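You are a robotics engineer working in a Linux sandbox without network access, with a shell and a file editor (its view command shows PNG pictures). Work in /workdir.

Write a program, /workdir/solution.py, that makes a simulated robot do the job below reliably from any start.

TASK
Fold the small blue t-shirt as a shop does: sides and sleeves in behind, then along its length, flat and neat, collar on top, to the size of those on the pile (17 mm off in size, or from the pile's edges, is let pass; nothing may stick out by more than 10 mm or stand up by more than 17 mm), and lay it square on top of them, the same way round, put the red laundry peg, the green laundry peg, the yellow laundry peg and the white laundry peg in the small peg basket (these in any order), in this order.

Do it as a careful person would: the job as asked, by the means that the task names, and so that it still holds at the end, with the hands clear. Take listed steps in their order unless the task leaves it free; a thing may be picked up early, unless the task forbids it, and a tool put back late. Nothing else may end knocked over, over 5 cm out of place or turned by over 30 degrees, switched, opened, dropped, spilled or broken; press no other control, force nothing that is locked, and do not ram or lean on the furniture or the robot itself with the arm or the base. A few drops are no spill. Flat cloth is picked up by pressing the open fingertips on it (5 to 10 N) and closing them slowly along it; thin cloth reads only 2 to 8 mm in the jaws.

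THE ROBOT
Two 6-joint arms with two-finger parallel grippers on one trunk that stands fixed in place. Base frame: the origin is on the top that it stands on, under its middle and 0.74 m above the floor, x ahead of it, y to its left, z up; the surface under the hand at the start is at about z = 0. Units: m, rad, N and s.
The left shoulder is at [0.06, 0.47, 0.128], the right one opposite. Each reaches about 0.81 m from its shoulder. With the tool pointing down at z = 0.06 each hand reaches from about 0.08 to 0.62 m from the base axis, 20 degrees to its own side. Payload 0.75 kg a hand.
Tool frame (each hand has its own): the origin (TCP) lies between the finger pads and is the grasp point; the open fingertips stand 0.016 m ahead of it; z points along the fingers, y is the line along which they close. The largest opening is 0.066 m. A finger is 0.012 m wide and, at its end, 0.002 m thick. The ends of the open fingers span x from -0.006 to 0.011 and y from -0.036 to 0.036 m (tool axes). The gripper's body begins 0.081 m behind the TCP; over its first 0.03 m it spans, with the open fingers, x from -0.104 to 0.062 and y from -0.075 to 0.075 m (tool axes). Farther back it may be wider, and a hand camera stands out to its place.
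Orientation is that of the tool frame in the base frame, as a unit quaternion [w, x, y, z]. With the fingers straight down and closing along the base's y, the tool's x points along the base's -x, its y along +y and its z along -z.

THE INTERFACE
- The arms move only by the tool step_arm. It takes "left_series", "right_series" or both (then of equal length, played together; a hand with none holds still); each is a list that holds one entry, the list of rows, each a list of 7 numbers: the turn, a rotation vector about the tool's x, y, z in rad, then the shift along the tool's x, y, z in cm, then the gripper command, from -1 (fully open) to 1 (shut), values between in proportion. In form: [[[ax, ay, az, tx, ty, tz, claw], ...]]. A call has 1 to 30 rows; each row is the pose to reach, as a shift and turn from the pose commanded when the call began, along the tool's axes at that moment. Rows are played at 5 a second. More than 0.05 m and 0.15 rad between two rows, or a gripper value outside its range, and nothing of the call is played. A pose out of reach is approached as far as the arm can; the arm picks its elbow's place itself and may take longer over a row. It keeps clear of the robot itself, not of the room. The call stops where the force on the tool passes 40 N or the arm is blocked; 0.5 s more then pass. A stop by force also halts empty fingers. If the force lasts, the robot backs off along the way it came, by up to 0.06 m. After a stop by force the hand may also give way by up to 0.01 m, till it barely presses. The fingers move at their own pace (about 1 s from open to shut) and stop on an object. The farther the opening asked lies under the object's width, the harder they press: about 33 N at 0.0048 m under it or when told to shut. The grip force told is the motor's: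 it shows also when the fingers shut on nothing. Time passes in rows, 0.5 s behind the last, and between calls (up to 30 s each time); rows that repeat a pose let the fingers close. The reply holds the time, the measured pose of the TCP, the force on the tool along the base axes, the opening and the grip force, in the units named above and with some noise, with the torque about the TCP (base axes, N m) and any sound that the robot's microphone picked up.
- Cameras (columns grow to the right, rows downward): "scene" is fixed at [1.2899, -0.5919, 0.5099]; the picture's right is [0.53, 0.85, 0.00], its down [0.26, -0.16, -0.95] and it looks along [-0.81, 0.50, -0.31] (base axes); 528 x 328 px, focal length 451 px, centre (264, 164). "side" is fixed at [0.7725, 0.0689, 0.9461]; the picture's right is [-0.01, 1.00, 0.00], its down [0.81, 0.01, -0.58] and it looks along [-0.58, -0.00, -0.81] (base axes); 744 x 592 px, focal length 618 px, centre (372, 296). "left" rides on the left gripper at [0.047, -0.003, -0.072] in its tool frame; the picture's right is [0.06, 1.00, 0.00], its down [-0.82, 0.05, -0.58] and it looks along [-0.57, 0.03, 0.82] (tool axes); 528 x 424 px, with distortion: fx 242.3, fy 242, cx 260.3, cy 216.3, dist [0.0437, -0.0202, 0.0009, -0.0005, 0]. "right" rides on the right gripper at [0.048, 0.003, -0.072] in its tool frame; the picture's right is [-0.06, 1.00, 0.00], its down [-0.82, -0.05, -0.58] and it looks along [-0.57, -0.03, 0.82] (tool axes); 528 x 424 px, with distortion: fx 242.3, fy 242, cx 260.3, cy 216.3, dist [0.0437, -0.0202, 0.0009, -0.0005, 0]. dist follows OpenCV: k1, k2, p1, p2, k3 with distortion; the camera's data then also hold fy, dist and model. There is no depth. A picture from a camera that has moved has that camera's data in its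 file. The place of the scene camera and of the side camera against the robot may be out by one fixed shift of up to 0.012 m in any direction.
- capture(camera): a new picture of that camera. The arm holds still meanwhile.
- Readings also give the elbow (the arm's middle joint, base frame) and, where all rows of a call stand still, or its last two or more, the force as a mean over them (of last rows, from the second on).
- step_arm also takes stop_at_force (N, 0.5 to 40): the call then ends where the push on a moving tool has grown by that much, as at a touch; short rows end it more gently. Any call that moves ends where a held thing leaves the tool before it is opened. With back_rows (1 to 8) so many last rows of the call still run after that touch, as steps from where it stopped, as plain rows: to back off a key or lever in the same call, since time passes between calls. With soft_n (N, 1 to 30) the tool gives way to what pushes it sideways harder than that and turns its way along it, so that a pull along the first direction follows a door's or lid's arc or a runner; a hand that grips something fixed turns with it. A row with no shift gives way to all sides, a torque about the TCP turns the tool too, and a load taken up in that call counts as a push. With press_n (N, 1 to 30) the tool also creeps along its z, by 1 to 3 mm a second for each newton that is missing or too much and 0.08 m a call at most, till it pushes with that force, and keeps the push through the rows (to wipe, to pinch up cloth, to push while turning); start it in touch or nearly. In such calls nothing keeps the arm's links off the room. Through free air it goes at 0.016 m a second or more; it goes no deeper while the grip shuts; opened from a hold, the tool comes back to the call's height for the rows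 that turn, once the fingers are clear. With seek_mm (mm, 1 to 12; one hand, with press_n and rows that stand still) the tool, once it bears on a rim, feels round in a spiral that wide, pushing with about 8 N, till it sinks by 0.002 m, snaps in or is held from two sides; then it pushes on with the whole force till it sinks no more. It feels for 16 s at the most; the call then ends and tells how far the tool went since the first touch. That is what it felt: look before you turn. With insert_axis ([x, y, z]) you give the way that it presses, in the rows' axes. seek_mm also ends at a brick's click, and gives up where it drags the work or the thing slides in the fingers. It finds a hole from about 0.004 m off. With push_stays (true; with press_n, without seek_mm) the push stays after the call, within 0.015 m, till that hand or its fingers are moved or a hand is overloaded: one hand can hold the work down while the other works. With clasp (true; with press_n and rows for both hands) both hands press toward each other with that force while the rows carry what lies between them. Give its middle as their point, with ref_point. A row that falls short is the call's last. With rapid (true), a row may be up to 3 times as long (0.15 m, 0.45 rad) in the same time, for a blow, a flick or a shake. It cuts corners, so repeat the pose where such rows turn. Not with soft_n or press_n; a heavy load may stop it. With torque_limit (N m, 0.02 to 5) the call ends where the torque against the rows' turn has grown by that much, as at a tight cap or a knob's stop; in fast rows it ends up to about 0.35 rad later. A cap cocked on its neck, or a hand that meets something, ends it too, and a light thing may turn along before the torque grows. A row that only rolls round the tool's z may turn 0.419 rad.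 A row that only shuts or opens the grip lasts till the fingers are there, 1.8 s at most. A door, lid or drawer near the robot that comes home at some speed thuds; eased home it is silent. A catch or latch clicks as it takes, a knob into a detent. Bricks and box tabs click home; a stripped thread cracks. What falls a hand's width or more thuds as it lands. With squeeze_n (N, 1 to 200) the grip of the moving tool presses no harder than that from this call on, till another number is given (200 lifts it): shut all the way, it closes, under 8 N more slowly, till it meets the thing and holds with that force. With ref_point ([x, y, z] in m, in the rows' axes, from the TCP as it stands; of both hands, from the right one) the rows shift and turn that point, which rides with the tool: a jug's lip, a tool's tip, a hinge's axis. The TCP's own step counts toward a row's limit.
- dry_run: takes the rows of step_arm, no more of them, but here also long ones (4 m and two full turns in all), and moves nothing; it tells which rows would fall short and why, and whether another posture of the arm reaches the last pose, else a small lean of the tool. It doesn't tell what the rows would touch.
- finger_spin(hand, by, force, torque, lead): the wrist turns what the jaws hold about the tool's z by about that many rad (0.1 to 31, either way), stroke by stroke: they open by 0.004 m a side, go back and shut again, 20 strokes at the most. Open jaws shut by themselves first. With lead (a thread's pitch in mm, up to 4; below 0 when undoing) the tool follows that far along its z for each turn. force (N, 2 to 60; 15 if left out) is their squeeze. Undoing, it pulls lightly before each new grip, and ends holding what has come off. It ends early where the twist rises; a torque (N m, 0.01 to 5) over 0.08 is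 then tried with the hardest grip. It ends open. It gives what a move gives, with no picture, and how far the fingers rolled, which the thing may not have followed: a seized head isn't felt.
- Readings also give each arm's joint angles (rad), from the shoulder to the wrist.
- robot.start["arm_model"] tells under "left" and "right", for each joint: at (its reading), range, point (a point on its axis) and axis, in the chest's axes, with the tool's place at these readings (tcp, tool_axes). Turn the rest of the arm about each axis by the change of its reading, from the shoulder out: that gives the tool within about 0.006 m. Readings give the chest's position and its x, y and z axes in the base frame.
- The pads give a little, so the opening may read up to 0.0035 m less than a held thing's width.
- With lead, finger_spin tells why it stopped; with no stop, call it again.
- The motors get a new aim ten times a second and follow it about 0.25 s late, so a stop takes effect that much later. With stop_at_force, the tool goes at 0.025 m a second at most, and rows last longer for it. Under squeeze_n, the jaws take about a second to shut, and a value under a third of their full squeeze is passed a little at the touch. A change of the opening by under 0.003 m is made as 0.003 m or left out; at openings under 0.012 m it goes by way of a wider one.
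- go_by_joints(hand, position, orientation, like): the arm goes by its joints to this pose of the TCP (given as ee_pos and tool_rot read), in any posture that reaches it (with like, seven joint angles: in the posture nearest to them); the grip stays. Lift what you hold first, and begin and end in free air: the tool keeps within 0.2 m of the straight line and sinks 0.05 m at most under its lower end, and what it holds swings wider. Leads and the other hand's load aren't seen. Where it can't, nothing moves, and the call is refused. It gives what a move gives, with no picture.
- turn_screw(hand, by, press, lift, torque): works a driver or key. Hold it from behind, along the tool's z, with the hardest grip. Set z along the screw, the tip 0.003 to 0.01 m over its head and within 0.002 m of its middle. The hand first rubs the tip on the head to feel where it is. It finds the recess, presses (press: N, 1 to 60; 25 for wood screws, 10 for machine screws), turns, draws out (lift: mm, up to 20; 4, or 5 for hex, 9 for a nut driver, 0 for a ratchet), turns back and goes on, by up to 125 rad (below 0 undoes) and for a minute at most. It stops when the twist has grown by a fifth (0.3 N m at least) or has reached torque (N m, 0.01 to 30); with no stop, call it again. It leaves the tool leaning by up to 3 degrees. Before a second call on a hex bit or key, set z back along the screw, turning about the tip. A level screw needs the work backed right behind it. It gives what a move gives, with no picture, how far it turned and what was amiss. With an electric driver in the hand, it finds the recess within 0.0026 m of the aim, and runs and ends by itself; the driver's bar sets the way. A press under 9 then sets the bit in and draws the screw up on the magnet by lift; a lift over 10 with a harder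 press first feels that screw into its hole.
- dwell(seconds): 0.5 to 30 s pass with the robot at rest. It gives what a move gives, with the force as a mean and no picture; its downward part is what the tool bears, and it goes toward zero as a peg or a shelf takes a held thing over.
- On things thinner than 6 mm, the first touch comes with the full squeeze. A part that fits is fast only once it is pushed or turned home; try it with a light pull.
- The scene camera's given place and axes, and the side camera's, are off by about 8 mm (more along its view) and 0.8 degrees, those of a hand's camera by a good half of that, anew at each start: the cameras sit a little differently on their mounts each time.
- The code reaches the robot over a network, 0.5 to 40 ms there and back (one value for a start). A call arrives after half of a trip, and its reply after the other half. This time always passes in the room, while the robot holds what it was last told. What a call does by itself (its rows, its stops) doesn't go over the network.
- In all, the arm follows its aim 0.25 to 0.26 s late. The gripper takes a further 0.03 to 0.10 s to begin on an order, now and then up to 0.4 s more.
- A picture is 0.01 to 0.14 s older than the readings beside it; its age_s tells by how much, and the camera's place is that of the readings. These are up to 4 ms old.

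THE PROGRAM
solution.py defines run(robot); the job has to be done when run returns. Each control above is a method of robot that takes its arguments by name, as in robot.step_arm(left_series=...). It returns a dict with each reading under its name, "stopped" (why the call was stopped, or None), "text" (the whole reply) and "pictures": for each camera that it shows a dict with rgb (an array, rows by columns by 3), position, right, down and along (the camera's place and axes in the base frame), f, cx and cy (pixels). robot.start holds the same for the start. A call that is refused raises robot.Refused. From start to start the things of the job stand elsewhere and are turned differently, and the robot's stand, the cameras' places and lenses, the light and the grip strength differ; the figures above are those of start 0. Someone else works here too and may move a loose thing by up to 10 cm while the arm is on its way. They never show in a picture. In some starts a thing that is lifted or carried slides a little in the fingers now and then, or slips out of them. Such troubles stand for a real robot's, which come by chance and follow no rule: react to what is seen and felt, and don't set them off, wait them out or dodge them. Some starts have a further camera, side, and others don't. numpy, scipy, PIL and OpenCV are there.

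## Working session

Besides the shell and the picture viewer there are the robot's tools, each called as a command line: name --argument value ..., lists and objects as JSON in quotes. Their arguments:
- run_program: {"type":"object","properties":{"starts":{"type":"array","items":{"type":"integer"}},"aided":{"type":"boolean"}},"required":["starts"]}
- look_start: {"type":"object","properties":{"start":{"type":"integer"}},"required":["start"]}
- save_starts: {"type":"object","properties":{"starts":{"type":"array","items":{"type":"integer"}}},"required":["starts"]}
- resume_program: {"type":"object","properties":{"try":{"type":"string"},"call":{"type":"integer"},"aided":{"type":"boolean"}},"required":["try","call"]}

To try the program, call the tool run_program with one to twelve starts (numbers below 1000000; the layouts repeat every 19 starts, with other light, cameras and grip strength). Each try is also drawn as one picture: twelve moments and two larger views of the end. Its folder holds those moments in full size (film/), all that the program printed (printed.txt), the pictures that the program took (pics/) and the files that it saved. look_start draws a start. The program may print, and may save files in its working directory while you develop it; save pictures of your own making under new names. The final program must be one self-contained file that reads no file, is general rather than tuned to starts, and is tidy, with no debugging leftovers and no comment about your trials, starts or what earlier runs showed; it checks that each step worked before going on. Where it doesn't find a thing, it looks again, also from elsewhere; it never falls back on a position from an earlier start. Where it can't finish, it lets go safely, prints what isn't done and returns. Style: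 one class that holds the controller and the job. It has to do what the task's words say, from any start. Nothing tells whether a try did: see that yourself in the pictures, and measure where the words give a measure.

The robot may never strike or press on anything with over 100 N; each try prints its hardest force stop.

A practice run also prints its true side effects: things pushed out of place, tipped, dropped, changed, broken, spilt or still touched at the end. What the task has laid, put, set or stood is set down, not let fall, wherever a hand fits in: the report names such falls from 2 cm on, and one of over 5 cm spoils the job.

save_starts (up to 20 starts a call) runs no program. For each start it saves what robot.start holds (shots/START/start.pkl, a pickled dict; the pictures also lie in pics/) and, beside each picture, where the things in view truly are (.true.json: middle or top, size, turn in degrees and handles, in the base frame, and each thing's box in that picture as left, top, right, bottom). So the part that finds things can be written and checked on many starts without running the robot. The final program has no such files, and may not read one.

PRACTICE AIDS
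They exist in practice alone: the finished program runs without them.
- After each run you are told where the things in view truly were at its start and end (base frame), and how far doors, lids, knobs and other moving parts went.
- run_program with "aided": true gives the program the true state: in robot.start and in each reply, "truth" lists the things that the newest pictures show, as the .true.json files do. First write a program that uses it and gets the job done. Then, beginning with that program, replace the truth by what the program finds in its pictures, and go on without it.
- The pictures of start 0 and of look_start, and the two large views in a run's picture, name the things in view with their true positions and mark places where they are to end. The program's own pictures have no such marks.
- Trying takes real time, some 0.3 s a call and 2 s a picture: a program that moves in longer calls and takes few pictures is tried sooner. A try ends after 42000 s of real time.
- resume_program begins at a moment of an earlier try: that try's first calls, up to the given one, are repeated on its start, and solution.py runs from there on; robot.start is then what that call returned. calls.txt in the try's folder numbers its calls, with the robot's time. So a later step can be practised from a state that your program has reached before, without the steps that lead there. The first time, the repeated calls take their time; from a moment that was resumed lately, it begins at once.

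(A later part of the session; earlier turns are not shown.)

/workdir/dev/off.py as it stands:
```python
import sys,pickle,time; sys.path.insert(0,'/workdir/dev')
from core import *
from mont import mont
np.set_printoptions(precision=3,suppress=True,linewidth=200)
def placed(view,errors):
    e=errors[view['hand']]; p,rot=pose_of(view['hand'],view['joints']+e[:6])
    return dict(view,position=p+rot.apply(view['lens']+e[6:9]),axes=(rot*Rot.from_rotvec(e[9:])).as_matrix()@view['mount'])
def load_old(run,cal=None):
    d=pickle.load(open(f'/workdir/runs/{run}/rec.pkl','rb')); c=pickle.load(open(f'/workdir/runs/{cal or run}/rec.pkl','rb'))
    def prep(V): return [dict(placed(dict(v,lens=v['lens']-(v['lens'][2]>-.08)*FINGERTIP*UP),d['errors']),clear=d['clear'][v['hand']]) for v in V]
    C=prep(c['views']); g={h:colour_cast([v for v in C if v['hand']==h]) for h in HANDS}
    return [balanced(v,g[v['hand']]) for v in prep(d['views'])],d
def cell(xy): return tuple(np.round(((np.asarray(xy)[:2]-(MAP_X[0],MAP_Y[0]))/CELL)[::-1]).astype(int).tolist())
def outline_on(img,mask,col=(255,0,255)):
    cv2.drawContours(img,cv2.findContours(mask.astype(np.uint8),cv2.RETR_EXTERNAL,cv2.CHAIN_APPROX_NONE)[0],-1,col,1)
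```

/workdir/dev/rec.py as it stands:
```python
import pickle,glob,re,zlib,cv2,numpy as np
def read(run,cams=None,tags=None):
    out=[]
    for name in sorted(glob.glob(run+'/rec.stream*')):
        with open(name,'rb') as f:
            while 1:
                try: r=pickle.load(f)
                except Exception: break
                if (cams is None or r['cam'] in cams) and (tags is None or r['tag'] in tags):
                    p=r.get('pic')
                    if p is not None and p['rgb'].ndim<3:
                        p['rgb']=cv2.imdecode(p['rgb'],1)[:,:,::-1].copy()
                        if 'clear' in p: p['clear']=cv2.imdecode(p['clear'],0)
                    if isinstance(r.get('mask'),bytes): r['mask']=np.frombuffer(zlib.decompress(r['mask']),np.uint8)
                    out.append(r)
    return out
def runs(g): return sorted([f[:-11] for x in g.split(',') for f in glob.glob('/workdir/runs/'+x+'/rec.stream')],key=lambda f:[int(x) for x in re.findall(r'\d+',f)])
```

```bash
cd /workdir; cat dev/devx.py; cat solution.py; cat dev/fake2.py; cat dev/t36.py; ls runs | tail -30
```

```text
"""development wrapper: logging, recording, truth"""
import zlib,sys,os,re,time,pickle,traceback
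sys.path.insert(0,'/workdir/dev')
import core
from core import *
np.set_printoptions(precision=3,suppress=True,linewidth=200)
def mm(v): return str(np.round(np.asarray(v,float)*1000).astype(int).tolist()).replace(', ',',')
SNAP_AFTER=('lay_out','hang_out','fold_second_side','turn_strip','fold_length','lay_on_pile','fetch_pile','return_pile','smooth','clear_pile','make_room','stow_pegs','let_go','square_up')
TRACE=SNAP_AFTER+('calibrate','locate_pile','move_basket','clear_pegs','locate_pegs','pick_peg','set_peg_down','spread_shirt','next_hold','fold_line_hold','see_strip','see_packet','pinch','locate_basket','push_pile')
class Dev(ShirtFolder):
    def __init__(s,robot):
        s.out=sys.stdout; sys.stdout=open('log.txt','w',buffering=1); s.f=open('rec.stream','wb')
        s.T={}; s.n=0; s.count={}; s.side='side' in robot.start.get('pictures',{}); s.t0=time.time(); s.story=[]
        m=re.search(r'(\d+)_start(\d+)',os.getcwd()); s.runno,s.start=int(m.group(1)),int(m.group(2))
        if 'left_ee_pos' not in robot.start: robot.start.update(robot.dwell(seconds=.5)); s.n+=1
        s.note(robot.start); s.T0=dict(s.T); super().__init__(robot)
        for name in TRACE:
            if hasattr(s,name): setattr(s,name,s.traced(name,getattr(s,name)))
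    def traced(s,name,f):
        def g(*a,**k):
            s.count[name]=i=s.count.get(name,0)+1
            if name not in('locate_basket',): print(f'>> {name}{i} t={s.reading.get("clock")} real={time.time()-s.t0:.0f} #{s.n}', s.brief(a) if name not in('next_hold','hang_out') else '')
            try: r=f(*a,**k)
            except Exception as e:
                print(f'!! {name}{i}: {type(e).__name__} {e}')
                if not getattr(e,'told',0): s.story.append(f'!{name}:{e}'); e.told=1; s.snap(f'x{len(s.story)}')
                raise
            if name=='locate_pile':
                y=s.T.get('folded yellow t-shirt'); print('<< pile',s.brief(s.pile),y and (mm(y['centre']),y['yaw']-90))
            if r is not None and name!='locate_basket': print(f'<< {name}{i}',s.brief(r))
            if name=='next_hold': s.story.append(r[0])
            if name in SNAP_AFTER:
                if name not in('lay_out','hang_out','let_go'): s.story.append(name[:8])
                s.snap(f'{name}{i}')
            return r
        g.__name__=name
        return g
    def brief(s,x):
        if isinstance(x,Packet): return f'P{s.brief(x.frame)} {mm(x.size)} {s.brief(x.heights)} out{x.sticks_out*1000:.0f} {x.print_up}'
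        if isinstance(x,dict): return '{'+' '.join(f'{k}:{s.brief(v)}' for k,v in x.items())+'}'
        if isinstance(x,(tuple,list)): return '('+' '.join(map(s.brief,x))+')'
        if isinstance(x,Rot): y,l=attitude(x); return f'yaw{y:.0f}lean{np.round(l).astype(int).tolist()}'
        if isinstance(x,np.ndarray) and x.shape==(len(MAP_X),len(MAP_Y)) and x.dtype!=bool: return 'heights'+mm(np.nanpercentile(x,[10,50,90,99,100]))
        if callable(x): return x.__name__
        if isinstance(x,np.ndarray): return f'frame{mm(x[2])}@{heading(x[0]):.1f}' if x.shape==(3,2) else mm(x) if x.size<8 else f'array{x.shape}'
        if isinstance(x,float): return f'{x:.3f}'
        return str(x)
    def note(s,r):
        for t in r.get('truth',[]) or []:
            if 'centre' in t: s.T[t['name']]=t
    cap=1e9; scoop=False
    def lay_on_pile(s,*a):
        s.scoop=True
        try: return super().lay_on_pile(*a)
        finally: s.scoop=False
    def check_grip(s,*hands):
        if s.scoop:
            s.count['G']=i=s.count.get('G',0)+1
            for h in HANDS: s.put(cam='hand',tag=f'G{i}{h[0]}',pic=s.placed(s.capture(h)))
        super().check_grip(*hands)
    def call(s,name,**k):
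        if time.time()-s.t0>s.cap: s.story.append('CAP'); raise TimeoutError
        t=time.time(); r=super().call(name,**k); s.note(r); s.n+=1
        if name!='capture':
            print('#%d'%s.n,name[:4],'t',r.get('clock'),'r%.0f'%(time.time()-t),r['stopped'] or '','OOR' if 'out of reach' in r['text'] else '',' '.join(a for a in k if 'series' not in a and name=='step_arm'),
              *[f"| {h[0]} {mm(s.pose(h)[0])} e{mm(s.pose(h)[0]-s.aim[h][0])} F{r[h+'_ft_force']} w{r[h+'_gripper_width']*1000:.1f}".replace(', ',',') for h in HANDS if h+'_series' in k], r.get('sound') or '')
            if r['stopped'] or 'out of reach' in r['text']: print('TEXT',r['text'][:400].replace('\n',' '))
        return r
    def put(s,**d):
        if 'pic' in d:
            p=d['pic']=dict(d['pic']); p['rgb']=cv2.imencode('.jpg',p['rgb'][:,:,::-1],[cv2.IMWRITE_JPEG_QUALITY,93,cv2.IMWRITE_JPEG_SAMPLING_FACTOR,cv2.IMWRITE_JPEG_SAMPLING_FACTOR_444])[1]
            if 'clear' in p: p['clear']=cv2.imencode('.png',p['clear'])[1]
        if 'mask' in d: d['mask']=zlib.compress(d['mask'].tobytes())
        if s.f.tell()>35e6: s.f.close(); s.part+=1; s.f=open(f'rec.stream{s.part}','wb')
        pickle.dump(dict(d,n=s.n,truth=dict(s.T)),s.f); s.f.flush()
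    part=0
    def calibrate(s):
        super().calibrate(); pickle.dump(s.state(),open('state.pkl','wb'))
    def look(s,h):
        v=super().look(h); s.put(cam='view',tag=str(s.n),pic=v); return v
    def see_shirt(s,*a,**k):
        views,mask=super().see_shirt(*a,**k); s.count['see']=i=s.count.get('see',0)+1
        s.put(cam='mask',tag=f'see{i}',mask=np.packbits(mask),views=len(views)); print(f'see{i} #{s.n} area {area(mask):.4f}'); s.snap(f'see{i}',quiet=True); return views,mask
    def snap(s,tag,quiet=False):
        c='side' if s.side else 'scene'
        s.put(cam='side',tag=tag,pic=s.call('capture',camera=c)['pictures'][c])
        t=s.T.get('small blue t-shirt')
        if not quiet: print('#%d'%s.n,'SNAP',tag,'' if not t else f"c{mm(t['centre'])} top{t.get('top_z')} open{t.get('lies_open')} oc{mm(t.get('own_corners',0))} n{t.get('neck')}".replace(', ',','))
    def inspect(s,spot,z,*a):
        if a: return super().inspect(spot,z,*a)
        floor=z>.04; s.count['insp']=i=s.count.get('insp',0)+1; tag=('stack' if floor else 'packet')+str(i)
        s.put(cam='mark',tag=tag); v=super().inspect(spot,z); s.put(cam='mark',tag='end'); s.snap(tag,quiet=True); s.measure(tag,floor); return v
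    def measure(s,tag,floor):
        t=s.T.get('small blue t-shirt'); y=s.T.get('folded yellow t-shirt'); c=s.T.get('folded cream t-shirt')
        if not t: return
        if y and floor:
            f=frame_of(y['centre'][:2],y['yaw']-90); print('ONPILE',tag,mm(local(f,np.array(t['corners'])[:,:2])),'neck',mm(local(f,np.array(t['neck'][:2]))),'top',t['top_z'],'yellow',y['centre'],y['yaw'],'cream',c and (mm(local(f,np.array(c['centre'][:2]))),c['yaw']-y['yaw']))
        else: print('CORNERS',tag,mm(t['corners']),'top',t['top_z'])
    def attempt(s,step,*a,**k):
        if step.__name__=='fold_and_stack':
            f=step
            def fold_and_stack():
                s.story.append('|')
                try: f()
                except Spoilt as e:
                    if not getattr(e,'told',0): s.story.append(f'!{e}'); e.told=1
                    raise
            step=fold_and_stack
        return super().attempt(step,*a,**k)
    def state(s): return {k:getattr(s,k) for k in('errors','friction','sag','gains','clear','front','pile','middle_y','collar','basket','basket_home','table','pile_home')}
    def restore(s,run):
        for k,v in pickle.load(open('/workdir/runs/'+run+'/state.pkl','rb')).items(): setattr(s,k,v)
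        s.aim={h:s.pose(h) for h in HANDS}
    def go(s,f):
        try: f()
        except Exception: traceback.print_exc(file=sys.stdout)
        finally:
            s.put(cam='state',tag='state',state=s.state()); s.f.close(); pickle.dump(s.state(),open('state.pkl','wb'))
            print(' '.join(s.story)[-600:],f't={s.reading.get("clock")} real={time.time()-s.t0:.0f}',file=s.out)
import sys; sys.path.insert(0,'/workdir/dev')
from devx import *
def run(robot):
    c=Dev(robot); c.cap=9000
    def job():
        c.do_job()
        if c.stacked: c.see_packet(c.pile[2],PILE_TOP); c.stand_by(LEFT)
    c.go(job)
import sys,pickle; sys.path.insert(0,'/workdir/dev')
from fake import *
rng=np.random.default_rng(int(sys.argv[1]))
class F(ShirtFolder):
    def __init__(s,front,pile):
        super().__init__(Robot()); s.friction={h:np.zeros(6)+1e-9 for h in HANDS}; s.sag={h:np.zeros(6) for h in HANDS}; s.log=[]; s.front=front; s.pile=pile; s.middle_y=0; s.worst=0
        s.travel({h:viewpoint(h,*STAND_BY) for h in HANDS})
    def look(s,h): return None
    def locate_pile(s): s.robot.tag='loc'; s.inspect(s.pile[2],.033,[(.03,0),(-.03,0)])
    def push_pile(s,g,w):
        s.robot.tag='push'; old=s.pile; super().push_pile(g,w); d=np.linalg.norm(s.pile[2]-old[2])
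        s.pile=frame_of(s.pile[2]+rng.normal(size=2)*(.002+.05*d),heading(s.pile[0])+rng.normal()*(1+12*d)); s.worst=max(s.worst,s.pile[2][0]-s.front)
        s.log.append(f"{'L' if s.aim[LEFT][0][2]<.2 else 'R'}{np.round(s.pile[2]*100).astype(int).tolist()}{heading(s.pile[0]):.0f}".replace(' ',''))
    def turn_strip(s): return frame_of((np.clip(s.front-.455,.054,.075),0),0)
    def check_grip(s,*h): s.ends=s.aim[LEFT][0][0]
    def see_packet(s,spot,floor=0):
        s.robot.tag='insp'; s.inspect(spot,floor+.02); s.robot.tag='lay'; return Packet(s.pile if floor else frame_of((s.ends0+.062,0),0),np.array([.229,.19]),np.zeros(3),0,True)
bad=0
for n,front,pile in pickle.load(open('piles.pkl','rb'))[:19]:
    c=F(front,pile)
    try:
        c.robot.tag='len'; c.fold_length(); c.ends0=c.ends+.008*(front>.48); c.stack_shirt(c.see_packet(np.array([.18,0]))); c.log.append('*'); c.return_pile()
    except Exception as e: print(n,'FAIL',repr(e),traceback.extract_tb(e.__traceback__)[-1].lineno)
    if len(sys.argv)>2 or c.pile_home is not None: print(n,'%.2f'%front,np.round(pile[2]*100).astype(int),'%.0f'%heading(pile[0]),*c.log,'miss',np.round(1000*local(pile,c.pile[2])),'|',*[f'{k[0][:6]}.{k[1]}.{k[2]} {v}'.replace(', ',',').replace('.0,',',') for k,v in c.robot.worst.items() if v>.005])
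import sys,re,glob; sys.path.insert(0,'/workdir/dev')
from core import *
rows=[]
for f in sorted(glob.glob('/workdir/runs/'+sys.argv[1]+'/log.txt')):
    pile=None; push=None
    for l in open(f):
        m=re.match(r'<< pile frame\[(-?\d+),(-?\d+)\]@(\S+)',l)
        if m:
            new=frame_of((int(m[1])/1e3,int(m[2])/1e3),float(m[3]))
            if push and pile is not None and push[2]:
                goal,way,_=push; fr,pt=push_plan(pile,goal,way)
                o=[(h,pushing_poses(h,fr,pt,way,fl)) for h in HANDS for fl in (0,180)]; h,P=max(o,key=lambda o:len(o[1]))
                if len(P)>2:
                    e=fr[len(P)-2]; d=lambda g:(lambda t:(*local(frame_of(pile[2],heading(way@pile[:2])+t/2),g[2]),t))(wrap(heading(g[0])-heading(pile[0])))
                    rows.append((*way,*d(e),*d(new)))
            pile=new; push=None
        m=re.match(r'>> push_pile.*frame\[(-?\d+),(-?\d+)\]@(\S+) \[(-?\d+),(-?\d+)\]',l)
        if m: push=[frame_of((int(m[1])/1e3,int(m[2])/1e3),float(m[3])),np.array([int(m[4]),int(m[5])])/1e3,True]
        if l.startswith('!! push') and push: push[2]=False
R=np.array(rows)
for w in ((1,0),(-1,0),(0,1),(0,-1)):
    r=R[(R[:,0]==w[0])&(R[:,1]==w[1])]
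    if len(r)<4: print(w,r.round(3)); continue
    X=np.c_[r[:,2:5]*[1e3,1e3,1],np.ones(len(r))]; Y=r[:,5:8]*[1e3,1e3,1]; c=np.linalg.lstsq(X,Y,rcond=None)[0]
    print(w,len(r),'\n',c.T.round(2),'res',(Y-X@c).std(0).round(1),'in sd',X.std(0).round(0))
025_start75
025_start76
025_start77
025_start78
025_start79
025_start80
025_start81
025_start82
025_start83
025_start84
025_start85
026_start78
027_start78
028_start78
029_start78
030_start78
031_start78
032_start78
033_start86
033_start87
033_start88
033_start89
033_start90
033_start91
033_start92
033_start93
033_start94
033_start95
033_start96
033_start97
```

```bash
cd /workdir; for s in 86 87 88 91 94 96; do echo "== $s"; grep -n -i "stopped\|!!" runs/033_start$s/log.txt | cut -c1-220 | head -12; done; ls runs/033_start96; cat dev/m.py
```

```text
== 86
303:#306 step t 446.6 r1 stopped in row 3 (left hand): the force on the tool passed its limit at 43 N (the readings are from after the stop); the commanded pose is now the measured one   | l [189,246,3] e[-138,1,-1] F[3.
306:!! push_pile3: Hitch the move ended early (stopped in row 3 (left hand): the force on the tool passed its limit at 43 N (the readings are from after the stop); the commanded pose is now the measured one)
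308:!! fetch_pile1: Hitch the move ended early (stopped in row 3 (left hand): the force on the tool passed its limit at 43 N (the readings are from after the stop); the commanded pose is now the measured one)
309:fetch_pile: the move ended early (stopped in row 3 (left hand): the force on the tool passed its limit at 43 N (the readings are from after the stop); the commanded pose is now the measured one)
== 87
159:#165 step t 282.7 r36 stopped in row 1 (left hand): the held thing left the tool; the commanded pose is now the measured one   | l [320,160,2] e[-3,-4,-10] F[-2.3,1.2,3.4] w12.5 | r [381,-191,3] e[2,1,-9] F[-2.8,-0.4
163:!! pinch5: Hitch the move ended early (stopped in row 1 (left hand): the held thing left the tool; the commanded pose is now the measured one)
165:spread_shirt: the move ended early (stopped in row 1 (left hand): the held thing left the tool; the commanded pose is now the measured one)
562:!! pinch12: Hitch the fingers are empty
602:!! hang_out5: Hitch the fingers are empty
634:!! pinch16: Hitch the fingers are empty
729:!! pinch22: Hitch the fingers are empty
1163:#1098 step t 1528.4 r1 stopped in row 3 (right hand): the force on the tool passed its limit at 49 N (the readings are from after the stop); the commanded pose is now the measured one   | r [236,-472,1] e[-1,3,-26] 
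1166:!! pick_peg5: Hitch the move ended early (stopped in row 3 (right hand): the force on the tool passed its limit at 49 N (the readings are from after the stop); the commanded pose is now the measured one)
1168:!! stow_pegs1: Hitch the move ended early (stopped in row 3 (right hand): the force on the tool passed its limit at 49 N (the readings are from after the stop); the commanded pose is now the measured one)
1169:stow_pegs: the move ended early (stopped in row 3 (right hand): the force on the tool passed its limit at 49 N (the readings are from after the stop); the commanded pose is now the measured one)
1187:#1116 step t 1548.6 r1 stopped in row 3 (right hand): the force on the tool passed its limit at 44 N (the readings are from after the stop); the commanded pose is now the measured one   | r [236,-475,1] e[1,-1,-26] 
== 88
157:#167 step t 279.3 r32 stopped in row 1 (right hand): the held thing left the tool; the commanded pose is now the measured one   | l [286,167,2] e[-2,-5,-10] F[1.8,-1.6,4.7] w11.7 | r [286,-186,3] e[0,3,-9] F[-0.5,-1.
161:!! pinch5: Hitch the move ended early (stopped in row 1 (right hand): the held thing left the tool; the commanded pose is now the measured one)
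163:spread_shirt: the move ended early (stopped in row 1 (right hand): the held thing left the tool; the commanded pose is now the measured one)
343:#338 step t 516.4 r2 stopped in row 6 (left hand): the force on the tool passed its limit at 53 N (the readings are from after the stop); the commanded pose is now the measured one   | l [318,439,5] e[-32,105,0] F[-1
346:!! push_pile2: Hitch the move ended early (stopped in row 6 (left hand): the force on the tool passed its limit at 53 N (the readings are from after the stop); the commanded pose is now the measured one)
348:!! fetch_pile1: Hitch the move ended early (stopped in row 6 (left hand): the force on the tool passed its limit at 53 N (the readings are from after the stop); the commanded pose is now the measured one)
349:fetch_pile: the move ended early (stopped in row 6 (left hand): the force on the tool passed its limit at 53 N (the readings are from after the stop); the commanded pose is now the measured one)
573:!! push_pile14: Hitch the pile's side is out of reach
575:!! return_pile1: Hitch the pile's side is out of reach
587:!! push_pile15: Hitch the pile's side is out of reach
589:!! return_pile2: Hitch the pile's side is out of reach
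601:!! push_pile16: Hitch the pile's side is out of reach
== 91
93:!! pinch2: Hitch the fingers are empty
462:#437 step t 686.1 r1 stopped in row 3 (left hand): the force on the tool passed its limit at 44 N (the readings are from after the stop); the commanded pose is now the measured one   | l [183,258,4] e[-114,5,-1] F[3.
465:!! push_pile2: Hitch the move ended early (stopped in row 3 (left hand): the force on the tool passed its limit at 44 N (the readings are from after the stop); the commanded pose is now the measured one)
467:!! fetch_pile1: Hitch the move ended early (stopped in row 3 (left hand): the force on the tool passed its limit at 44 N (the readings are from after the stop); the commanded pose is now the measured one)
468:fetch_pile: the move ended early (stopped in row 3 (left hand): the force on the tool passed its limit at 44 N (the readings are from after the stop); the commanded pose is now the measured one)
== 94
155:!! pinch5: Hitch the fingers are empty
307:#308 step t 444.2 r2 stopped in row 8 (left hand): the force on the tool passed its limit at 50 N (the readings are from after the stop); the commanded pose is now the measured one   | l [238,351,4] e[0,17,0] F[-3.2,
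310:!! push_pile1: Hitch the move ended early (stopped in row 8 (left hand): the force on the tool passed its limit at 50 N (the readings are from after the stop); the commanded pose is now the measured one)
312:!! fetch_pile1: Hitch the move ended early (stopped in row 8 (left hand): the force on the tool passed its limit at 50 N (the readings are from after the stop); the commanded pose is now the measured one)
313:fetch_pile: the move ended early (stopped in row 8 (left hand): the force on the tool passed its limit at 50 N (the readings are from after the stop); the commanded pose is now the measured one)
341:#334 step t 473.4 r2 stopped in row 4 (left hand): the force on the tool passed its limit at 40 N (the readings are from after the stop); the commanded pose is now the measured one   | l [320,271,4] e[-7,0,0] F[-0.2,
344:!! push_pile3: Hitch the move ended early (stopped in row 4 (left hand): the force on the tool passed its limit at 40 N (the readings are from after the stop); the commanded pose is now the measured one)
346:!! fetch_pile2: Hitch the move ended early (stopped in row 4 (left hand): the force on the tool passed its limit at 40 N (the readings are from after the stop); the commanded pose is now the measured one)
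347:fetch_pile: the move ended early (stopped in row 4 (left hand): the force on the tool passed its limit at 40 N (the readings are from after the stop); the commanded pose is now the measured one)
529:!! push_pile12: Hitch the pile's side is out of reach
531:!! return_pile1: Hitch the pile's side is out of reach
569:!! push_pile15: Hitch the pile's side is out of reach
== 96
238:#239 step t 384.8 r3 stopped in row 12 (left hand): the force on the tool passed its limit at 47 N (the readings are from after the stop); the commanded pose is now the measured one   | l [335,414,6] e[-8,47,2] F[7.2
241:!! push_pile1: Hitch the move ended early (stopped in row 12 (left hand): the force on the tool passed its limit at 47 N (the readings are from after the stop); the commanded pose is now the measured one)
243:!! fetch_pile1: Hitch the move ended early (stopped in row 12 (left hand): the force on the tool passed its limit at 47 N (the readings are from after the stop); the commanded pose is now the measured one)
244:fetch_pile: the move ended early (stopped in row 12 (left hand): the force on the tool passed its limit at 47 N (the readings are from after the stop); the commanded pose is now the measured one)
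264:#260 step t 403.4 r1 stopped in row 2 (left hand): the force on the tool passed its limit at 48 N (the readings are from after the stop); the commanded pose is now the measured one   | l [312,427,6] e[-28,92,2] F[-2.
267:!! push_pile2: Hitch the move ended early (stopped in row 2 (left hand): the force on the tool passed its limit at 48 N (the readings are from after the stop); the commanded pose is now the measured one)
269:!! fetch_pile2: Hitch the move ended early (stopped in row 2 (left hand): the force on the tool passed its limit at 48 N (the readings are from after the stop); the commanded pose is now the measured one)
270:fetch_pile: the move ended early (stopped in row 2 (left hand): the force on the tool passed its limit at 48 N (the readings are from after the stop); the commanded pose is now the measured one)
290:#281 step t 422.2 r1 stopped in row 2 (left hand): the force on the tool passed its limit at 50 N (the readings are from after the stop); the commanded pose is now the measured one   | l [311,424,6] e[-29,89,1] F[1.2
293:!! push_pile3: Hitch the move ended early (stopped in row 2 (left hand): the force on the tool passed its limit at 50 N (the readings are from after the stop); the commanded pose is now the measured one)
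295:!! fetch_pile3: Hitch the move ended early (stopped in row 2 (left hand): the force on the tool passed its limit at 50 N (the readings are from after the stop); the commanded pose is now the measured one)
296:fetch_pile: the move ended early (stopped in row 2 (left hand): the force on the tool passed its limit at 50 N (the readings are from after the stop); the commanded pose is now the measured one)
calls.txt
film
film.png
log.txt
pics
printed.txt
rec.stream
rec.stream1
solution.py
state.pkl
# m.py size runs [cols] [first:last] [o]: own top views (mosaic) with mask / fitted outline at each see_shirt
import sys; sys.path.insert(0,'/workdir/dev')
from off import *
import rec as REC,re
def sees(run):
    R=REC.read(run); st=[r for r in R if r['cam']=='state']; st=st[0]['state'] if st else None; V=[]; out=[]
    for r in R:
        if r['cam']=='view': V.append(r['pic'])
        if r['cam']=='mask': out.append(dict(tag=r['tag'],views=V[-r['views']:],mask=np.unpackbits(r['mask'])[:len(MAP_X)*len(MAP_Y)].reshape(len(MAP_X),-1)>0,truth=r['truth'],n=r['n']))
    return out,st
def crop(img,size,x=(0,.6),y=(-.36,.30)):
    a,b=cell((x[0],y[0])),cell((x[1],y[1])); i=img[a[1]:b[1],a[0]:b[0]]
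    return cv2.resize(i,(size,size*i.shape[0]//i.shape[1]),interpolation=cv2.INTER_AREA if size<i.shape[1] else cv2.INTER_CUBIC)
def label(i,t): i=i[:,:,::-1].copy(); cv2.putText(i,t,(2,12),0,.42,(255,255,255),1); return i
if __name__=='__main__':
    size=int(sys.argv[1]); cols=int(sys.argv[3]); a,b=[int(x) if x else None for x in (sys.argv[4] if len(sys.argv)>4 else ':').split(':')]; ims=[]
    for run in REC.runs(sys.argv[2]):
        S,st=sees(run); row=[]; kinds=re.findall(r'<< next_hold\d+ \((\w+)|^see(\d+)',open(run+'/log.txt').read(),re.M); K={}
        for k,i in kinds:
            if i: cur=i
            else: K[cur]=k
        for s in S[a:b]:
            img=mosaic(s['views'],.004); t=run.split('start')[1]+' '+s['tag'][3:]+' '+K.get(s['tag'][3:],'')
            if 'o' in sys.argv[5:]:
                outline_on(img,s['mask']); fr,mi=fit_outline(s['mask'],OUTLINE,BODY,st['front']); t+=' %.2f'%agreement(mi)
                for p,m in zip(on(fr,*OUTLINE.T),mi): cv2.circle(img,cell(p),2,(0,255,0) if abs(m)<.009 else (255,0,0),-1)
            row.append(label(crop(img,size),t))
        ims+=row+[np.zeros((1,1,3),np.uint8)]*(-len(row)%cols if 'c' not in sys.argv[5:] else 0)
    mont(ims,cols,'/workdir/dev/a.png')
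```

```bash
cd /workdir; sed -n 225,241p runs/033_start96/log.txt | cut -c1-330 | sed 's/the force on the tool passed its limit//; s/(the readings are from after the stop); the commanded pose is now the measured one//'; echo; sed -n 296,305p runs/033_start86/log.txt | cut -c1-330| sed 's/the force on the tool passed its limit//; s/(the readings are from after the stop); the commanded pose is now the measured one//'; echo;  sed -n 1155,1165p runs/033_start87/log.txt | cut -c1-330| sed 's/the force on the tool passed its limit//; s/(the readings are from after the stop); the commanded pose is now the measured one//'; echo; grep -h "stopped in.*force" runs/033_start*/log.txt | grep "^#" | sed 's/the force on the tool passed its limit//; s/(the readings are from after the stop); the commanded pose is now the measured one//' | cut -c1-200
```

```text
#228 SNAP smooth1 c[185,-1,12] top0.033 open0.29 oc[[116,-34,9],[122,19,6],[126,-35,16],[156,49,9]] n[0.063,-0.023,0.002]
>> fetch_pile1 t=368.8 real=1835 #228 (Pframe[177,0]@1.2 [241,189] heights[16,23,28,32,32] out3 True)
>> locate_pile2 t=368.8 real=1835 #228 ()
#229 step t 370.9 r1   rapid | r [302,-358,267] e[2,2,2] F[-5.1,-1.9,-2.8] w65.9 
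#230 step t 373.5 r1   rapid | l [372,401,301] e[-3,1,1] F[-9.1,-2.1,-6.8] w65.9 
#232 step t 374.6 r1   rapid | l [310,401,302] e[-4,2,1] F[8.9,1.1,5.9] w65.9 
<< pile frame[321,428]@2.7 ('[317,430,31]', 1.0)
>> push_pile1 t=374.6 real=1838 #233 (frame[446,235]@0.0 [0,-1000])
#234 step t 376.9 r1   rapid | l [299,502,178] e[6,-53,63] F[0.8,0.1,5.9] w65.9 | r [303,-358,267] e[3,2,2] F[-1.9,-1.0,-1.1] w65.9 
#235 step t 378.4 r1   rapid | l [294,556,115] e[1,2,1] F[-7.2,-5.5,-0.8] w65.9 | r [303,-358,267] e[3,2,2] F[-2.5,-2.0,-1.3] w65.9 
#236 step t 379.8 r1    | l [291,554,23] e[-1,0,2] F[1.7,1.7,5.7] w65.9 
#237 step t 380.9 r1    | l [295,551,6] e[2,2,1] F[-1.7,6.4,19.6] w65.5 
#238 step t 382.0 r1    | l [296,548,6] e[2,8,2] F[5.4,17.6,11.1] w65.9 
#239 step t 384.8 r3 stopped in row 12 (left hand):  at 47 N    | l [335,414,6] e[-8,47,2] F[7.2,-5.4,1.9] w65.5 
TEXT clock: 384.8 left_ee_pos: [0.3308, 0.4205, 0.0184] left_tool_rot: [0.143, 0.685, 0.698, -0.15] left_ft_force: [7.2, -5.4, 1.9] left_wrist_torque: [0.01, 0.04, 0.3] left_gripper_width: 0.0655 left_gripper_force: 0.1 left_joint angles: [-0.115, 0.047, 0.0, 2.365, 0.553, 0.866, -2.061] left_elbow: [0.1329, 0.4779, 0.4249] righ
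#240 go_b t 385.5 r0    
!! push_pile1: Hitch the move ended early (stopped in row 12 (left hand):  at 47 N )

#300 step t 439.9 r1   rapid | l [318,195,302] e[-1,-3,1] F[9.3,-4.3,5.7] w66.0 
<< pile frame[316,241]@2.3 ('[315,239,31]', 1.0)
>> push_pile3 t=439.9 real=1996 #301 (frame[447,235]@0.0 [1000,0])
#302 step t 442.1 r1   rapid | l [169,242,118] e[0,-3,3] F[0.7,-0.8,4.4] w66.0 | r [304,-357,267] e[4,3,2] F[-0.6,0.2,-0.8] w66.0 
#303 step t 443.4 r1    | l [167,243,23] e[-2,-2,3] F[0.2,-1.9,6.2] w66.0 
#304 step t 444.5 r1    | l [175,247,3] e[0,2,-1] F[-3.9,-1.8,10.5] w65.8 
#305 step t 445.6 r1    | l [184,245,3] e[1,0,-1] F[-5.1,9.9,3.4] w66.0 
#306 step t 446.6 r1 stopped in row 3 (left hand):  at 43 N    | l [189,246,3] e[-138,1,-1] F[3.6,-1.4,1.2] w66.0 
TEXT clock: 446.6 left_ee_pos: [0.1815, 0.2442, 0.018] left_tool_rot: [0.203, -0.035, 0.979, 0.001] left_ft_force: [3.6, -1.4, 1.2] left_wrist_torque: [-0.2, -0.03, -0.09] left_gripper_width: 0.066 left_gripper_force: 0.0 left_joint angles: [1.388, -0.065, 0.0, 2.508, -0.623, 0.738, 1.932] left_elbow: [0.0672, 0.431, 0.4309] rig
#307 go_b t 447.4 r1    

<< locate_pegs3 {red:([236,-472] 87.363) green:([273,-474] 88.149) yellow:([306,-472] 92.194) white:([346,-478] 90.028)}
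#1091 step t 1521.2 r2   rapid | r [170,-279,282] e[24,18,42] F[4.1,5.6,5.3] w65.8 
#1092 step t 1522.5 r1   rapid | r [148,-297,242] e[1,0,2] F[5.1,5.1,3.9] w65.8 
>> pick_peg5 t=1522.5 real=6089 #1093 (red [236,-472] 87.363)
#1094 step t 1524.4 r1   rapid | r [236,-492,131] e[1,-1,1] F[0.2,2.2,2.7] w65.8 
#1096 step t 1525.8 r1  OOR  | r [238,-478,42] e[1,-3,7] F[0.2,-1.9,4.7] w35.8 
TEXT clock: 1525.8 left_ee_pos: [0.2971, 0.3506, 0.2788] left_tool_rot: [-0.005, 0.243, 0.97, -0.028] left_ft_force: [-2.0, 0.4, -1.4] left_wrist_torque: [-0.1, -0.23, 0.03] left_gripper_width: 0.066 left_gripper_force: 0.0 left_joint angles: [0.422, -0.298, 0.0, 1.716, 0.058, 1.724, -0.059] left_elbow: [0.0311, 0.4831, 0.432] r
#1097 go_b t 1526.5 r0    
#1098 step t 1528.4 r1 stopped in row 3 (right hand):  at 49 N    | r [236,-472,1] e[-1,3,-26] F[0.3,-0.8,-0.3] w15.1 
TEXT clock: 1528.4 left_ee_pos: [0.2971, 0.3507, 0.2786] left_tool_rot: [-0.005, 0.243, 0.97, -0.028] left_ft_force: [1.2, -0.2, 1.6] left_wrist_torque: [0.05, 0.25, -0.04] left_gripper_width: 0.066 left_gripper_force: 0.0 left_joint angles: [0.422, -0.298, 0.0, 1.716, 0.058, 1.724, -0.059] left_elbow: [0.0319, 0.483, 0.432] rig
#1099 go_b t 1529.1 r0    

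#306 step t 446.6 r1 stopped in row 3 (left hand):  at 43 N    | l [189,246,3] e[-138,1,-1] F[3.6,-1.4,1.2] w66.0 
#1098 step t 1528.4 r1 stopped in row 3 (right hand):  at 49 N    | r [236,-472,1] e[-1,3,-26] F[0.3,-0.8,-0.3] w15.1 
#1116 step t 1548.6 r1 stopped in row 3 (right hand):  at 44 N    | r [236,-475,1] e[1,-1,-26] F[-2.7,-2.2,4.2] w35.5 
#338 step t 516.4 r2 stopped in row 6 (left hand):  at 53 N    | l [318,439,5] e[-32,105,0] F[-1.0,0.5,0.2] w65.8 
#437 step t 686.1 r1 stopped in row 3 (left hand):  at 44 N    | l [183,258,4] e[-114,5,-1] F[3.9,1.3,-0.3] w65.5 
#308 step t 444.2 r2 stopped in row 8 (left hand):  at 50 N    | l [238,351,4] e[0,17,0] F[-3.2,0.8,3.5] w65.9 
#334 step t 473.4 r2 stopped in row 4 (left hand):  at 40 N    | l [320,271,4] e[-7,0,0] F[-0.2,-2.2,6.6] w66.0 
#239 step t 384.8 r3 stopped in row 12 (left hand):  at 47 N    | l [335,414,6] e[-8,47,2] F[7.2,-5.4,1.9] w65.5 
#260 step t 403.4 r1 stopped in row 2 (left hand):  at 48 N    | l [312,427,6] e[-28,92,2] F[-2.1,-2.6,-0.1] w65.9 
#281 step t 422.2 r1 stopped in row 2 (left hand):  at 50 N    | l [311,424,6] e[-29,89,1] F[1.2,-6.8,2.5] w65.9 
#302 step t 441.2 r1 stopped in row 2 (left hand):  at 49 N    | l [309,429,6] e[-31,94,2] F[-4.5,-2.1,-0.3] w65.9 
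#614 step t 835.4 r1 stopped in row 3 (left hand):  at 46 N    | l [317,394,6] e[-15,59,1] F[-0.9,-1.4,0.6] w65.9 
#630 step t 851.0 r1 stopped in row 2 (left hand):  at 61 N    | l [318,395,6] e[-14,61,2] F[0.7,-1.7,-0.5] w65.9 
#645 step t 865.7 r1 stopped in row 3 (left hand):  at 44 N    | l [318,400,6] e[2,10,1] F[-4.2,1.1,3.6] w65.9 
#661 step t 881.1 r1 stopped in row 2 (left hand):  at 51 N    | l [318,397,6] e[-13,63,2] F[-2.1,-2.2,-1.7] w65.9 
#925 step t 1255.2 r1 stopped in row 3 (left hand):  at 44 N    | l [316,391,6] e[0,9,1] F[-4.3,0.1,3.6] w65.5 
#941 step t 1270.6 r1 stopped in row 2 (left hand):  at 48 N    | l [317,390,6] e[-12,55,1] F[-3.6,0.3,2.1] w65.9 
#956 step t 1285.0 r1 stopped in row 3 (left hand):  at 50 N    | l [317,392,6] e[0,11,1] F[-3.4,0.7,1.7] w65.9 
#972 step t 1300.5 r1 stopped in row 2 (left hand):  at 47 N    | l [320,385,6] e[-9,50,2] F[-2.1,-2.4,-0.3] w65.9 
#1376 step t 1885.7 r1 stopped in row 3 (left hand):  at 40 N    | l [320,392,6] e[0,9,1] F[-3.2,-0.2,3.2] w65.9 
#1391 step t 1900.5 r1 stopped in row 3 (left hand):  at 44 N    | l [322,390,6] e[2,8,1] F[-3.7,0.8,3.4] w65.9 
#1406 step t 1915.2 r1 stopped in row 3 (left hand):  at 44 N    | l [319,391,6] e[-1,9,1] F[-3.0,0.4,2.2] w65.9 
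#1421 step t 1929.8 r1 stopped in row 3 (left hand):  at 45 N    | l [321,392,6] e[1,9,1] F[-4.0,0.2,1.8] w65.9 
```

```bash
cd /workdir; cat dev/w.py; cat dev/rec.py; grep -n "SNAP x\|<< pile" runs/033_start96/log.txt | cut -c1-100 | head -30
```

```text
# w.py size run-glob tag:cam[:f|z<radius>],.. [cols] : crops of recorded pictures around the shirt
import sys;sys.path.insert(0,'/workdir/dev')
from v import *
import pickle,re,rec as REC
size=int(sys.argv[1]); tags=sys.argv[3].split(','); ims=[]
runs=REC.runs(sys.argv[2])
for f in runs:
    rec=REC.read(f,('side','img'),[t.split(':')[0] for t in tags])
    for t in tags:
        tag,*m=t.split(':'); cam='side'; r=[r for r in rec if r['tag']==tag and r['cam']==cam]
        if not r: ims.append(np.zeros((size,size,3),np.uint8)); continue
        p=r[-1]['pic']; T=r[-1]['truth'].get('small blue t-shirt'); c=np.array(T['centre'] if T else [.29,0,0.])
        rad=float(m[0][1:]) if m and m[0][0]=='z' else .27
        if m and m[0]=='p': c=np.array((r[-1]['truth'].get('folded yellow t-shirt') or {'centre':[.3,.42,.04]})['centre']); rad=.18
        if m and m[0]=='f': i=cv2.resize(p['rgb'],(size,size*p['rgb'].shape[0]//p['rgb'].shape[1]),interpolation=cv2.INTER_AREA)
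        else:
            if cam=='img':
                if not m: c=np.array([.29,0]); rad=.3
                u=np.array([(c[1]+.66)/.0015,(c[0]+.2)/.0015]); rr=rad/.0015
            else: u=project(p,c); rr=rad*p['f']/np.linalg.norm(c-p['position'])
            k=size/(2*rr); src=cv2.GaussianBlur(p['rgb'],(0,0),.35/k) if k<.8 else p['rgb']
            i=cv2.warpAffine(src,np.array([[k,0,size/2-k*u[0]],[0,k,size/2-k*u[1]]]),(size,size),flags=cv2.INTER_CUBIC)
        i=i[:,:,::-1].copy(); cv2.putText(i,f[14:].replace('start','')+' '+tag,(3,14),0,.45,(0,0,255),1); ims.append(i)
mont(ims,int(sys.argv[4]) if len(sys.argv)>4 else len(tags),'/workdir/dev/a.png')
import pickle,glob,re,zlib,cv2,numpy as np
def read(run,cams=None,tags=None):
    out=[]
    for name in sorted(glob.glob(run+'/rec.stream*')):
        with open(name,'rb') as f:
            while 1:
                try: r=pickle.load(f)
                except Exception: break
                if (cams is None or r['cam'] in cams) and (tags is None or r['tag'] in tags):
                    p=r.get('pic')
                    if p is not None and p['rgb'].ndim<3:
                        p['rgb']=cv2.imdecode(p['rgb'],1)[:,:,::-1].copy()
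                        if 'clear' in p: p['clear']=cv2.imdecode(p['clear'],0)
                    if isinstance(r.get('mask'),bytes): r['mask']=np.frombuffer(zlib.decompress(r['mask']),np.uint8)
                    out.append(r)
    return out
def runs(g): return sorted([f[:-11] for x in g.split(',') for f in glob.glob('/workdir/runs/'+x+'/rec.stream')],key=lambda f:[int(x) for x in re.findall(r'\d+',f)])
22:<< pile frame[321,428]@2.5 ('[317,430,31]', 1.0)
231:<< pile frame[321,428]@2.7 ('[317,430,31]', 1.0)
242:#241 SNAP x11 c[185,-1,12] top0.033 open0.29 oc[[116,-34,9],[122,19,6],[126,-35,16],[156,49,9]] 
257:<< pile frame[336,310]@4.2 ('[333,312,31]', 3.0)
268:#262 SNAP x12 c[185,-1,12] top0.033 open0.29 oc[[116,-34,9],[122,19,6],[126,-35,16],[156,49,9]] 
283:<< pile frame[336,310]@4.2 ('[333,312,31]', 3.0)
294:#283 SNAP x13 c[185,-1,12] top0.033 open0.29 oc[[116,-34,9],[122,19,6],[126,-35,16],[156,49,9]] 
309:<< pile frame[336,310]@4.1 ('[333,312,31]', 3.0)
320:#304 SNAP x14 c[185,-1,12] top0.033 open0.29 oc[[116,-34,9],[122,19,6],[126,-35,16],[156,49,9]] 
343:<< pile frame[336,310]@4.0 ('[333,312,31]', 3.0)
357:<< pile frame[332,426]@1.0 ('[328,428,31]', 0.0)
372:#348 SNAP x19 c[185,-1,11] top0.032 open0.29 oc[[116,-34,9],[122,19,6],[126,-35,16],[156,49,9]] 
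459:#422 SNAP x25 c[173,26,6] top0.028 open0.58 oc[[323,-69,13],[79,-227,4],[323,-7,4],[205,257,2]] 
637:<< pile frame[331,426]@1.0 ('[328,428,31]', 0.0)
651:<< pile frame[338,277]@2.4 ('[334,279,31]', 1.0)
662:#616 SNAP x32 c[195,-1,12] top0.032 open0.27 oc[[114,-35,9],[114,21,9],[209,52,9],[138,25,23]] n
674:<< pile frame[338,278]@2.2 ('[334,279,31]', 1.0)
685:#632 SNAP x33 c[195,-1,12] top0.032 open0.27 oc[[114,-35,9],[114,21,9],[209,52,9],[138,25,23]] n
697:<< pile frame[338,278]@2.3 ('[334,279,31]', 1.0)
707:#647 SNAP x34 c[195,-1,12] top0.032 open0.27 oc[[114,-35,9],[114,21,9],[209,52,9],[138,25,23]] n
719:<< pile frame[338,277]@2.2 ('[334,279,31]', 1.0)
730:#663 SNAP x35 c[195,-1,12] top0.032 open0.27 oc[[114,-35,9],[114,21,9],[209,52,9],[138,25,23]] n
750:<< pile frame[338,278]@2.3 ('[334,279,31]', 1.0)
764:<< pile frame[335,423]@-1.5 ('[332,425,31]', -2.0)
1000:<< pile frame[335,423]@-1.3 ('[332,425,31]', -2.0)
1014:<< pile frame[337,268]@1.9 ('[334,270,31]', 1.0)
1024:#927 SNAP x51 c[187,-3,12] top0.034 open0.28 oc[[115,-47,13],[115,17,13],[214,30,9],[139,45,21]
1036:<< pile frame[337,268]@1.8 ('[334,270,31]', 1.0)
1047:#943 SNAP x52 c[187,-3,12] top0.034 open0.28 oc[[115,-47,13],[115,17,13],[214,30,9],[139,45,21]
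1059:<< pile frame[337,269]@2.1 ('[334,270,31]', 1.0)
```

```bash
cd /workdir; sed -n 257,266p runs/033_start96/log.txt | cut -c1-420 | sed 's/the force on the tool passed its limit//; s/(the readings are from after the stop); the commanded pose is now the measured one//'; sed -n 637,662p runs/033_start96/log.txt | grep -v "TEXT\|!!" | cut -c1-220 | sed 's/the force on the tool passed its limit//; s/(the readings are from after the stop); the commanded pose is now the measured one//'; cd dev; python w.py 500 033_start96 x12:f,x33:f 2
```

```text
<< pile frame[336,310]@4.2 ('[333,312,31]', 3.0)
>> push_pile2 t=395.5 real=1854 #254 (frame[446,235]@0.0 [0,-1000])
#255 step t 397.8 r1   rapid | l [312,391,166] e[3,-44,52] F[0.5,0.0,6.1] w65.9 | r [301,-358,263] e[1,2,-2] F[3.2,1.1,2.0] w65.9 
#256 step t 398.9 r1   rapid | l [310,433,115] e[1,-3,1] F[1.4,0.8,5.1] w65.9 | r [301,-358,262] e[1,2,-3] F[2.5,0.6,1.4] w65.9 
#257 step t 400.3 r1    | l [309,436,20] e[0,0,-1] F[2.9,-0.9,6.4] w65.9 
#258 step t 401.4 r1    | l [311,431,6] e[1,1,1] F[3.6,5.2,16.3] w65.5 
#259 step t 402.5 r1    | l [311,431,6] e[0,9,1] F[1.5,23.1,27.6] w65.9 
#260 step t 403.4 r1 stopped in row 2 (left hand):  at 48 N    | l [312,427,6] e[-28,92,2] F[-2.1,-2.6,-0.1] w65.9 
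TEXT clock: 403.4 left_ee_pos: [0.3077, 0.4328, 0.0187] left_tool_rot: [0.145, 0.674, 0.711, -0.141] left_ft_force: [-2.1, -2.6, -0.1] left_wrist_torque: [0.01, -0.19, 0.22] left_gripper_width: 0.0659 left_gripper_force: 0.0 left_joint angles: [-0.169, -0.026, 0.0, 2.456, 0.552, 0.846, -2.086] left_elbow: [0.1109, 0.479, 0.4291] right_ee_pos: [0.2994, -0.3618, 0.2777] right_tool_rot: [-0.013, -0.256, 0
#261 go_b t 404.1 r0    
<< pile frame[331,426]@1.0 ('[328,428,31]', 0.0)
>> push_pile6 t=810.0 real=3581 #595 (frame[451,235]@0.0 [0,-1000])
#596 step t 812.4 r1   rapid | l [313,498,177] e[7,-55,62] F[0.8,-0.6,5.6] w65.9 | r [303,-356,266] e[3,4,1] F[0.2,0.3,0.3] w65.5 
#597 step t 813.8 r1   rapid | l [307,553,114] e[1,0,0] F[-8.4,-7.1,-1.1] w65.9 | r [303,-356,266] e[3,4,1] F[0.6,0.6,-0.1] w65.5 
#598 step t 815.1 r1    | l [308,552,20] e[1,-1,0] F[1.7,2.3,5.7] w65.9 
#599 step t 816.2 r1    | l [305,549,6] e[-1,1,1] F[-0.1,6.6,14.6] w65.1 
#600 step t 817.4 r1    | l [307,546,6] e[0,7,1] F[5.4,16.8,9.9] w65.9 
#601 step t 820.7 r5    | l [351,370,6] e[1,5,2] F[-16.8,12.9,16.5] w65.9 
#602 step t 822.0 r1    | l [351,395,111] e[1,-1,-4] F[-1.0,-1.5,-7.9] w65.9 
>> locate_pile9 t=822.0 real=3592 #602 ()
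#603 step t 822.7 r0   rapid | r [303,-356,266] e[3,4,1] F[0.0,0.1,-0.5] w65.5 
#604 step t 824.9 r1   rapid | l [397,277,248] e[-18,46,-52] F[-10.2,2.4,-4.6] w65.9 
#605 step t 826.4 r1   rapid | l [415,232,299] e[0,1,-2] F[-11.1,4.8,-7.0] w65.9 
#607 step t 827.5 r1   rapid | l [353,233,302] e[1,3,1] F[9.6,-4.6,4.9] w65.9 
<< pile frame[338,277]@2.4 ('[334,279,31]', 1.0)
>> push_pile7 t=827.5 real=3597 #608 (frame[451,235]@0.0 [0,-1000])
#609 step t 829.8 r1   rapid | l [328,357,164] e[12,-47,50] F[1.6,-0.5,5.9] w65.9 | r [303,-356,266] e[3,4,1] F[0.1,0.5,-0.2] w65.5 
#610 step t 830.9 r1   rapid | l [316,403,114] e[1,-1,0] F[1.8,-0.9,5.0] w65.9 | r [303,-356,266] e[3,4,1] F[0.5,0.1,-0.2] w65.5 
#611 step t 832.2 r1    | l [316,406,20] e[1,2,0] F[1.4,0.9,6.1] w65.9 
#612 step t 833.4 r1    | l [316,398,6] e[1,-1,2] F[1.1,4.8,13.2] w65.1 
#613 step t 834.5 r1    | l [317,398,6] e[1,8,1] F[2.9,20.3,26.0] w65.9 
#614 step t 835.4 r1 stopped in row 3 (left hand):  at 46 N    | l [317,394,6] e[-15,59,1] F[-0.9,-1
#615 go_b t 836.1 r1    
#616 SNAP x32 c[195,-1,12] top0.032 open0.27 oc[[114,-35,9],[114,21,9],[209,52,9],[138,25,23]] n[0.086,-0.001,0.002]
```

View /workdir/dev/a.png

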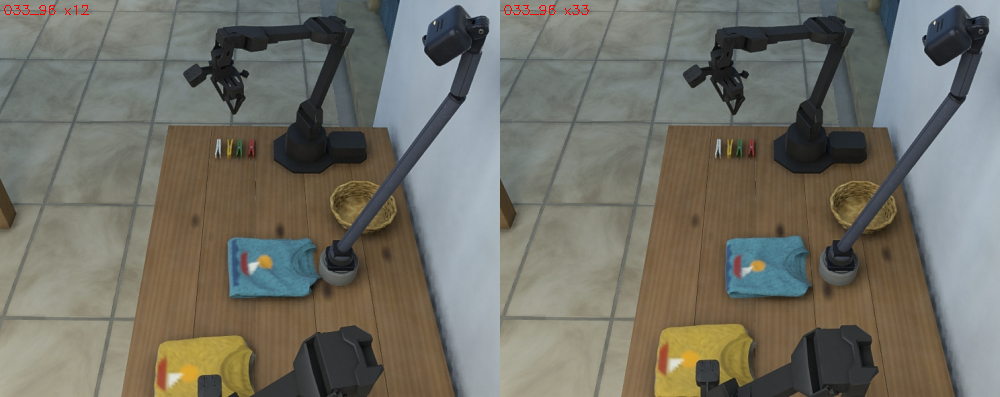

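```bash
cd /workdir; grep -h "OOR" runs/033_start*/log.txt | cut -c1-150 | head -20; grep -c OOR runs/033_start*/log.txt | tr '\n' ' '; sed -n 1161p runs/033_start87/log.txt | cut -c1-900;  sed -n 1090,1100p runs/033_start87/calls.txt | cut -c1-300; for s in $(seq 86 97); do echo -n "$s: "; grep -o "<< next_hold[0-9]* ([a-z]*\|^>> fold_second_side\|^!! pinch\|^!! lay_out\|^!! hang_out\|^!! spread\|<< fold_line_hold" runs/033_start$s/log.txt | sed 's/<< next_hold[0-9]* (//; s/>> fold_second_side/F2/; s/<< fold_line_hold/fl/; s/!! /!/' | tr '\n' ' '; echo; done
```

```text
#1096 step t 1525.8 r1  OOR  | r [238,-478,42] e[1,-3,7] F[0.2,-1.9,4.7] w35.8 
#1114 step t 1546.2 r1  OOR  | r [237,-472,46] e[1,2,11] F[0.8,1.6,5.8] w36.0 
#1131 step t 1565.4 r1  OOR  | r [236,-472,47] e[1,2,12] F[-0.1,1.9,6.0] w36.0 
#345 step t 559.9 r1  OOR rapid | l [102,86,100] e[2,1,5] F[-0.6,11.4,-1.5] w52.0 | r [413,53,77] e[-6,-6,-6] F[-5.5,-18.7,-0.4] w52.0 
#361 step t 608.4 r1  OOR rapid | l [106,91,99] e[3,3,4] F[-1.4,10.9,-1.6] w51.7 | r [418,66,78] e[-2,1,-3] F[-5.8,-17.0,-0.2] w51.7 
runs/033_start86/log.txt:0 runs/033_start87/log.txt:3 runs/033_start88/log.txt:0 runs/033_start89/log.txt:0 runs/033_start90/log.txt:0 runs/033_start91/log.txt:1 runs/033_start92/log.txt:1 runs/033_start93/log.txt:0 runs/033_start94/log.txt:0 runs/033_start95/log.txt:0 runs/033_start96/log.txt:0 runs/033_start97/log.txt:0 TEXT clock: 1525.8 left_ee_pos: [0.2971, 0.3506, 0.2788] left_tool_rot: [-0.005, 0.243, 0.97, -0.028] left_ft_force: [-2.0, 0.4, -1.4] left_wrist_torque: [-0.1, -0.23, 0.03] left_gripper_width: 0.066 left_gripper_force: 0.0 left_joint angles: [0.422, -0.298, 0.0, 1.716, 0.058, 1.724, -0.059] left_elbow: [0.0311, 0.4831, 0.432] right_ee_pos: [0.2219, -0.4861, 0.0584] right_tool_rot: [-0.044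, -0.701, 0.7
1090 1518.0 s step_arm
1091 1521.2 s step_arm
1092 1522.5 s step_arm
1093 1522.5 s capture
1094 1524.4 s step_arm
1095 1524.4 s capture
1096 1525.8 s step_arm
1097 1526.5 s go_by_joints
1098 1528.4 s step_arm
1099 1529.1 s go_by_joints
1100 1529.2 s capture
86: tip ends side hem fl fold F2 
87: tip tip ends side fl fold !pinch hem fl fold F2 tip ends !pinch ends tip !hang_out tip ends !pinch ends tip tip ends tip ends !pinch ends tip ends hem fl fold F2 
88: tip ends hem fl fold fl !pinch side fl fold fl F2 
89: tip ends tip tip ends tip ends hem fl fold fl F2 tip ends hem hem hem tip ends hem hem hem tip ends hem hem hem tip ends tip ends hem !spread tip ends tip ends hem hem hem tip ends !lay_out tip ends tip ends tip ends hem !pinch tip ends tip ends !spread tip ends !pinch ends tip ends tip ends side hem fl fold F2 
90: tip ends !pinch ends tip ends tip ends tip ends tip ends tip ends tip ends tip ends !pinch ends hem !pinch tip !spread tip ends side side hem tip ends hem hem fl fold F2 
91: tip ends !pinch ends tip ends tip ends tip ends side side tip ends tip ends tip ends hem fl fold F2 
92: tip ends tip ends hem hem hem tip ends !pinch ends tip ends tip ends tip ends hem fl fold !pinch hem fl fold !spread tip ends !pinch ends side side tip ends hem fl fold fl F2 !pinch !hang_out 
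93: tip ends side fl fold F2 !pinch !hang_out 
94: tip ends hem fl side side !pinch side fl fold F2 
95: tip ends hem fl fold fl F2 !pinch !hang_out 
96: tip ends hem fl fold fl F2 tip !pinch !hang_out tip ends tip ends hem !pinch hem fl fold F2 tip ends tip ends tip ends side fl fold F2 tip !hang_out tip ends tip tip !hang_out tip tip ends tip ends hem hem fl fold side fl fold F2 tip ends hem fl fold fl F2 
97: tip ends hem fl fold fl F2 
```

```bash
cd /workdir/dev; python m.py 220 033_start90 7 0:28
```

```text
(no output)
```

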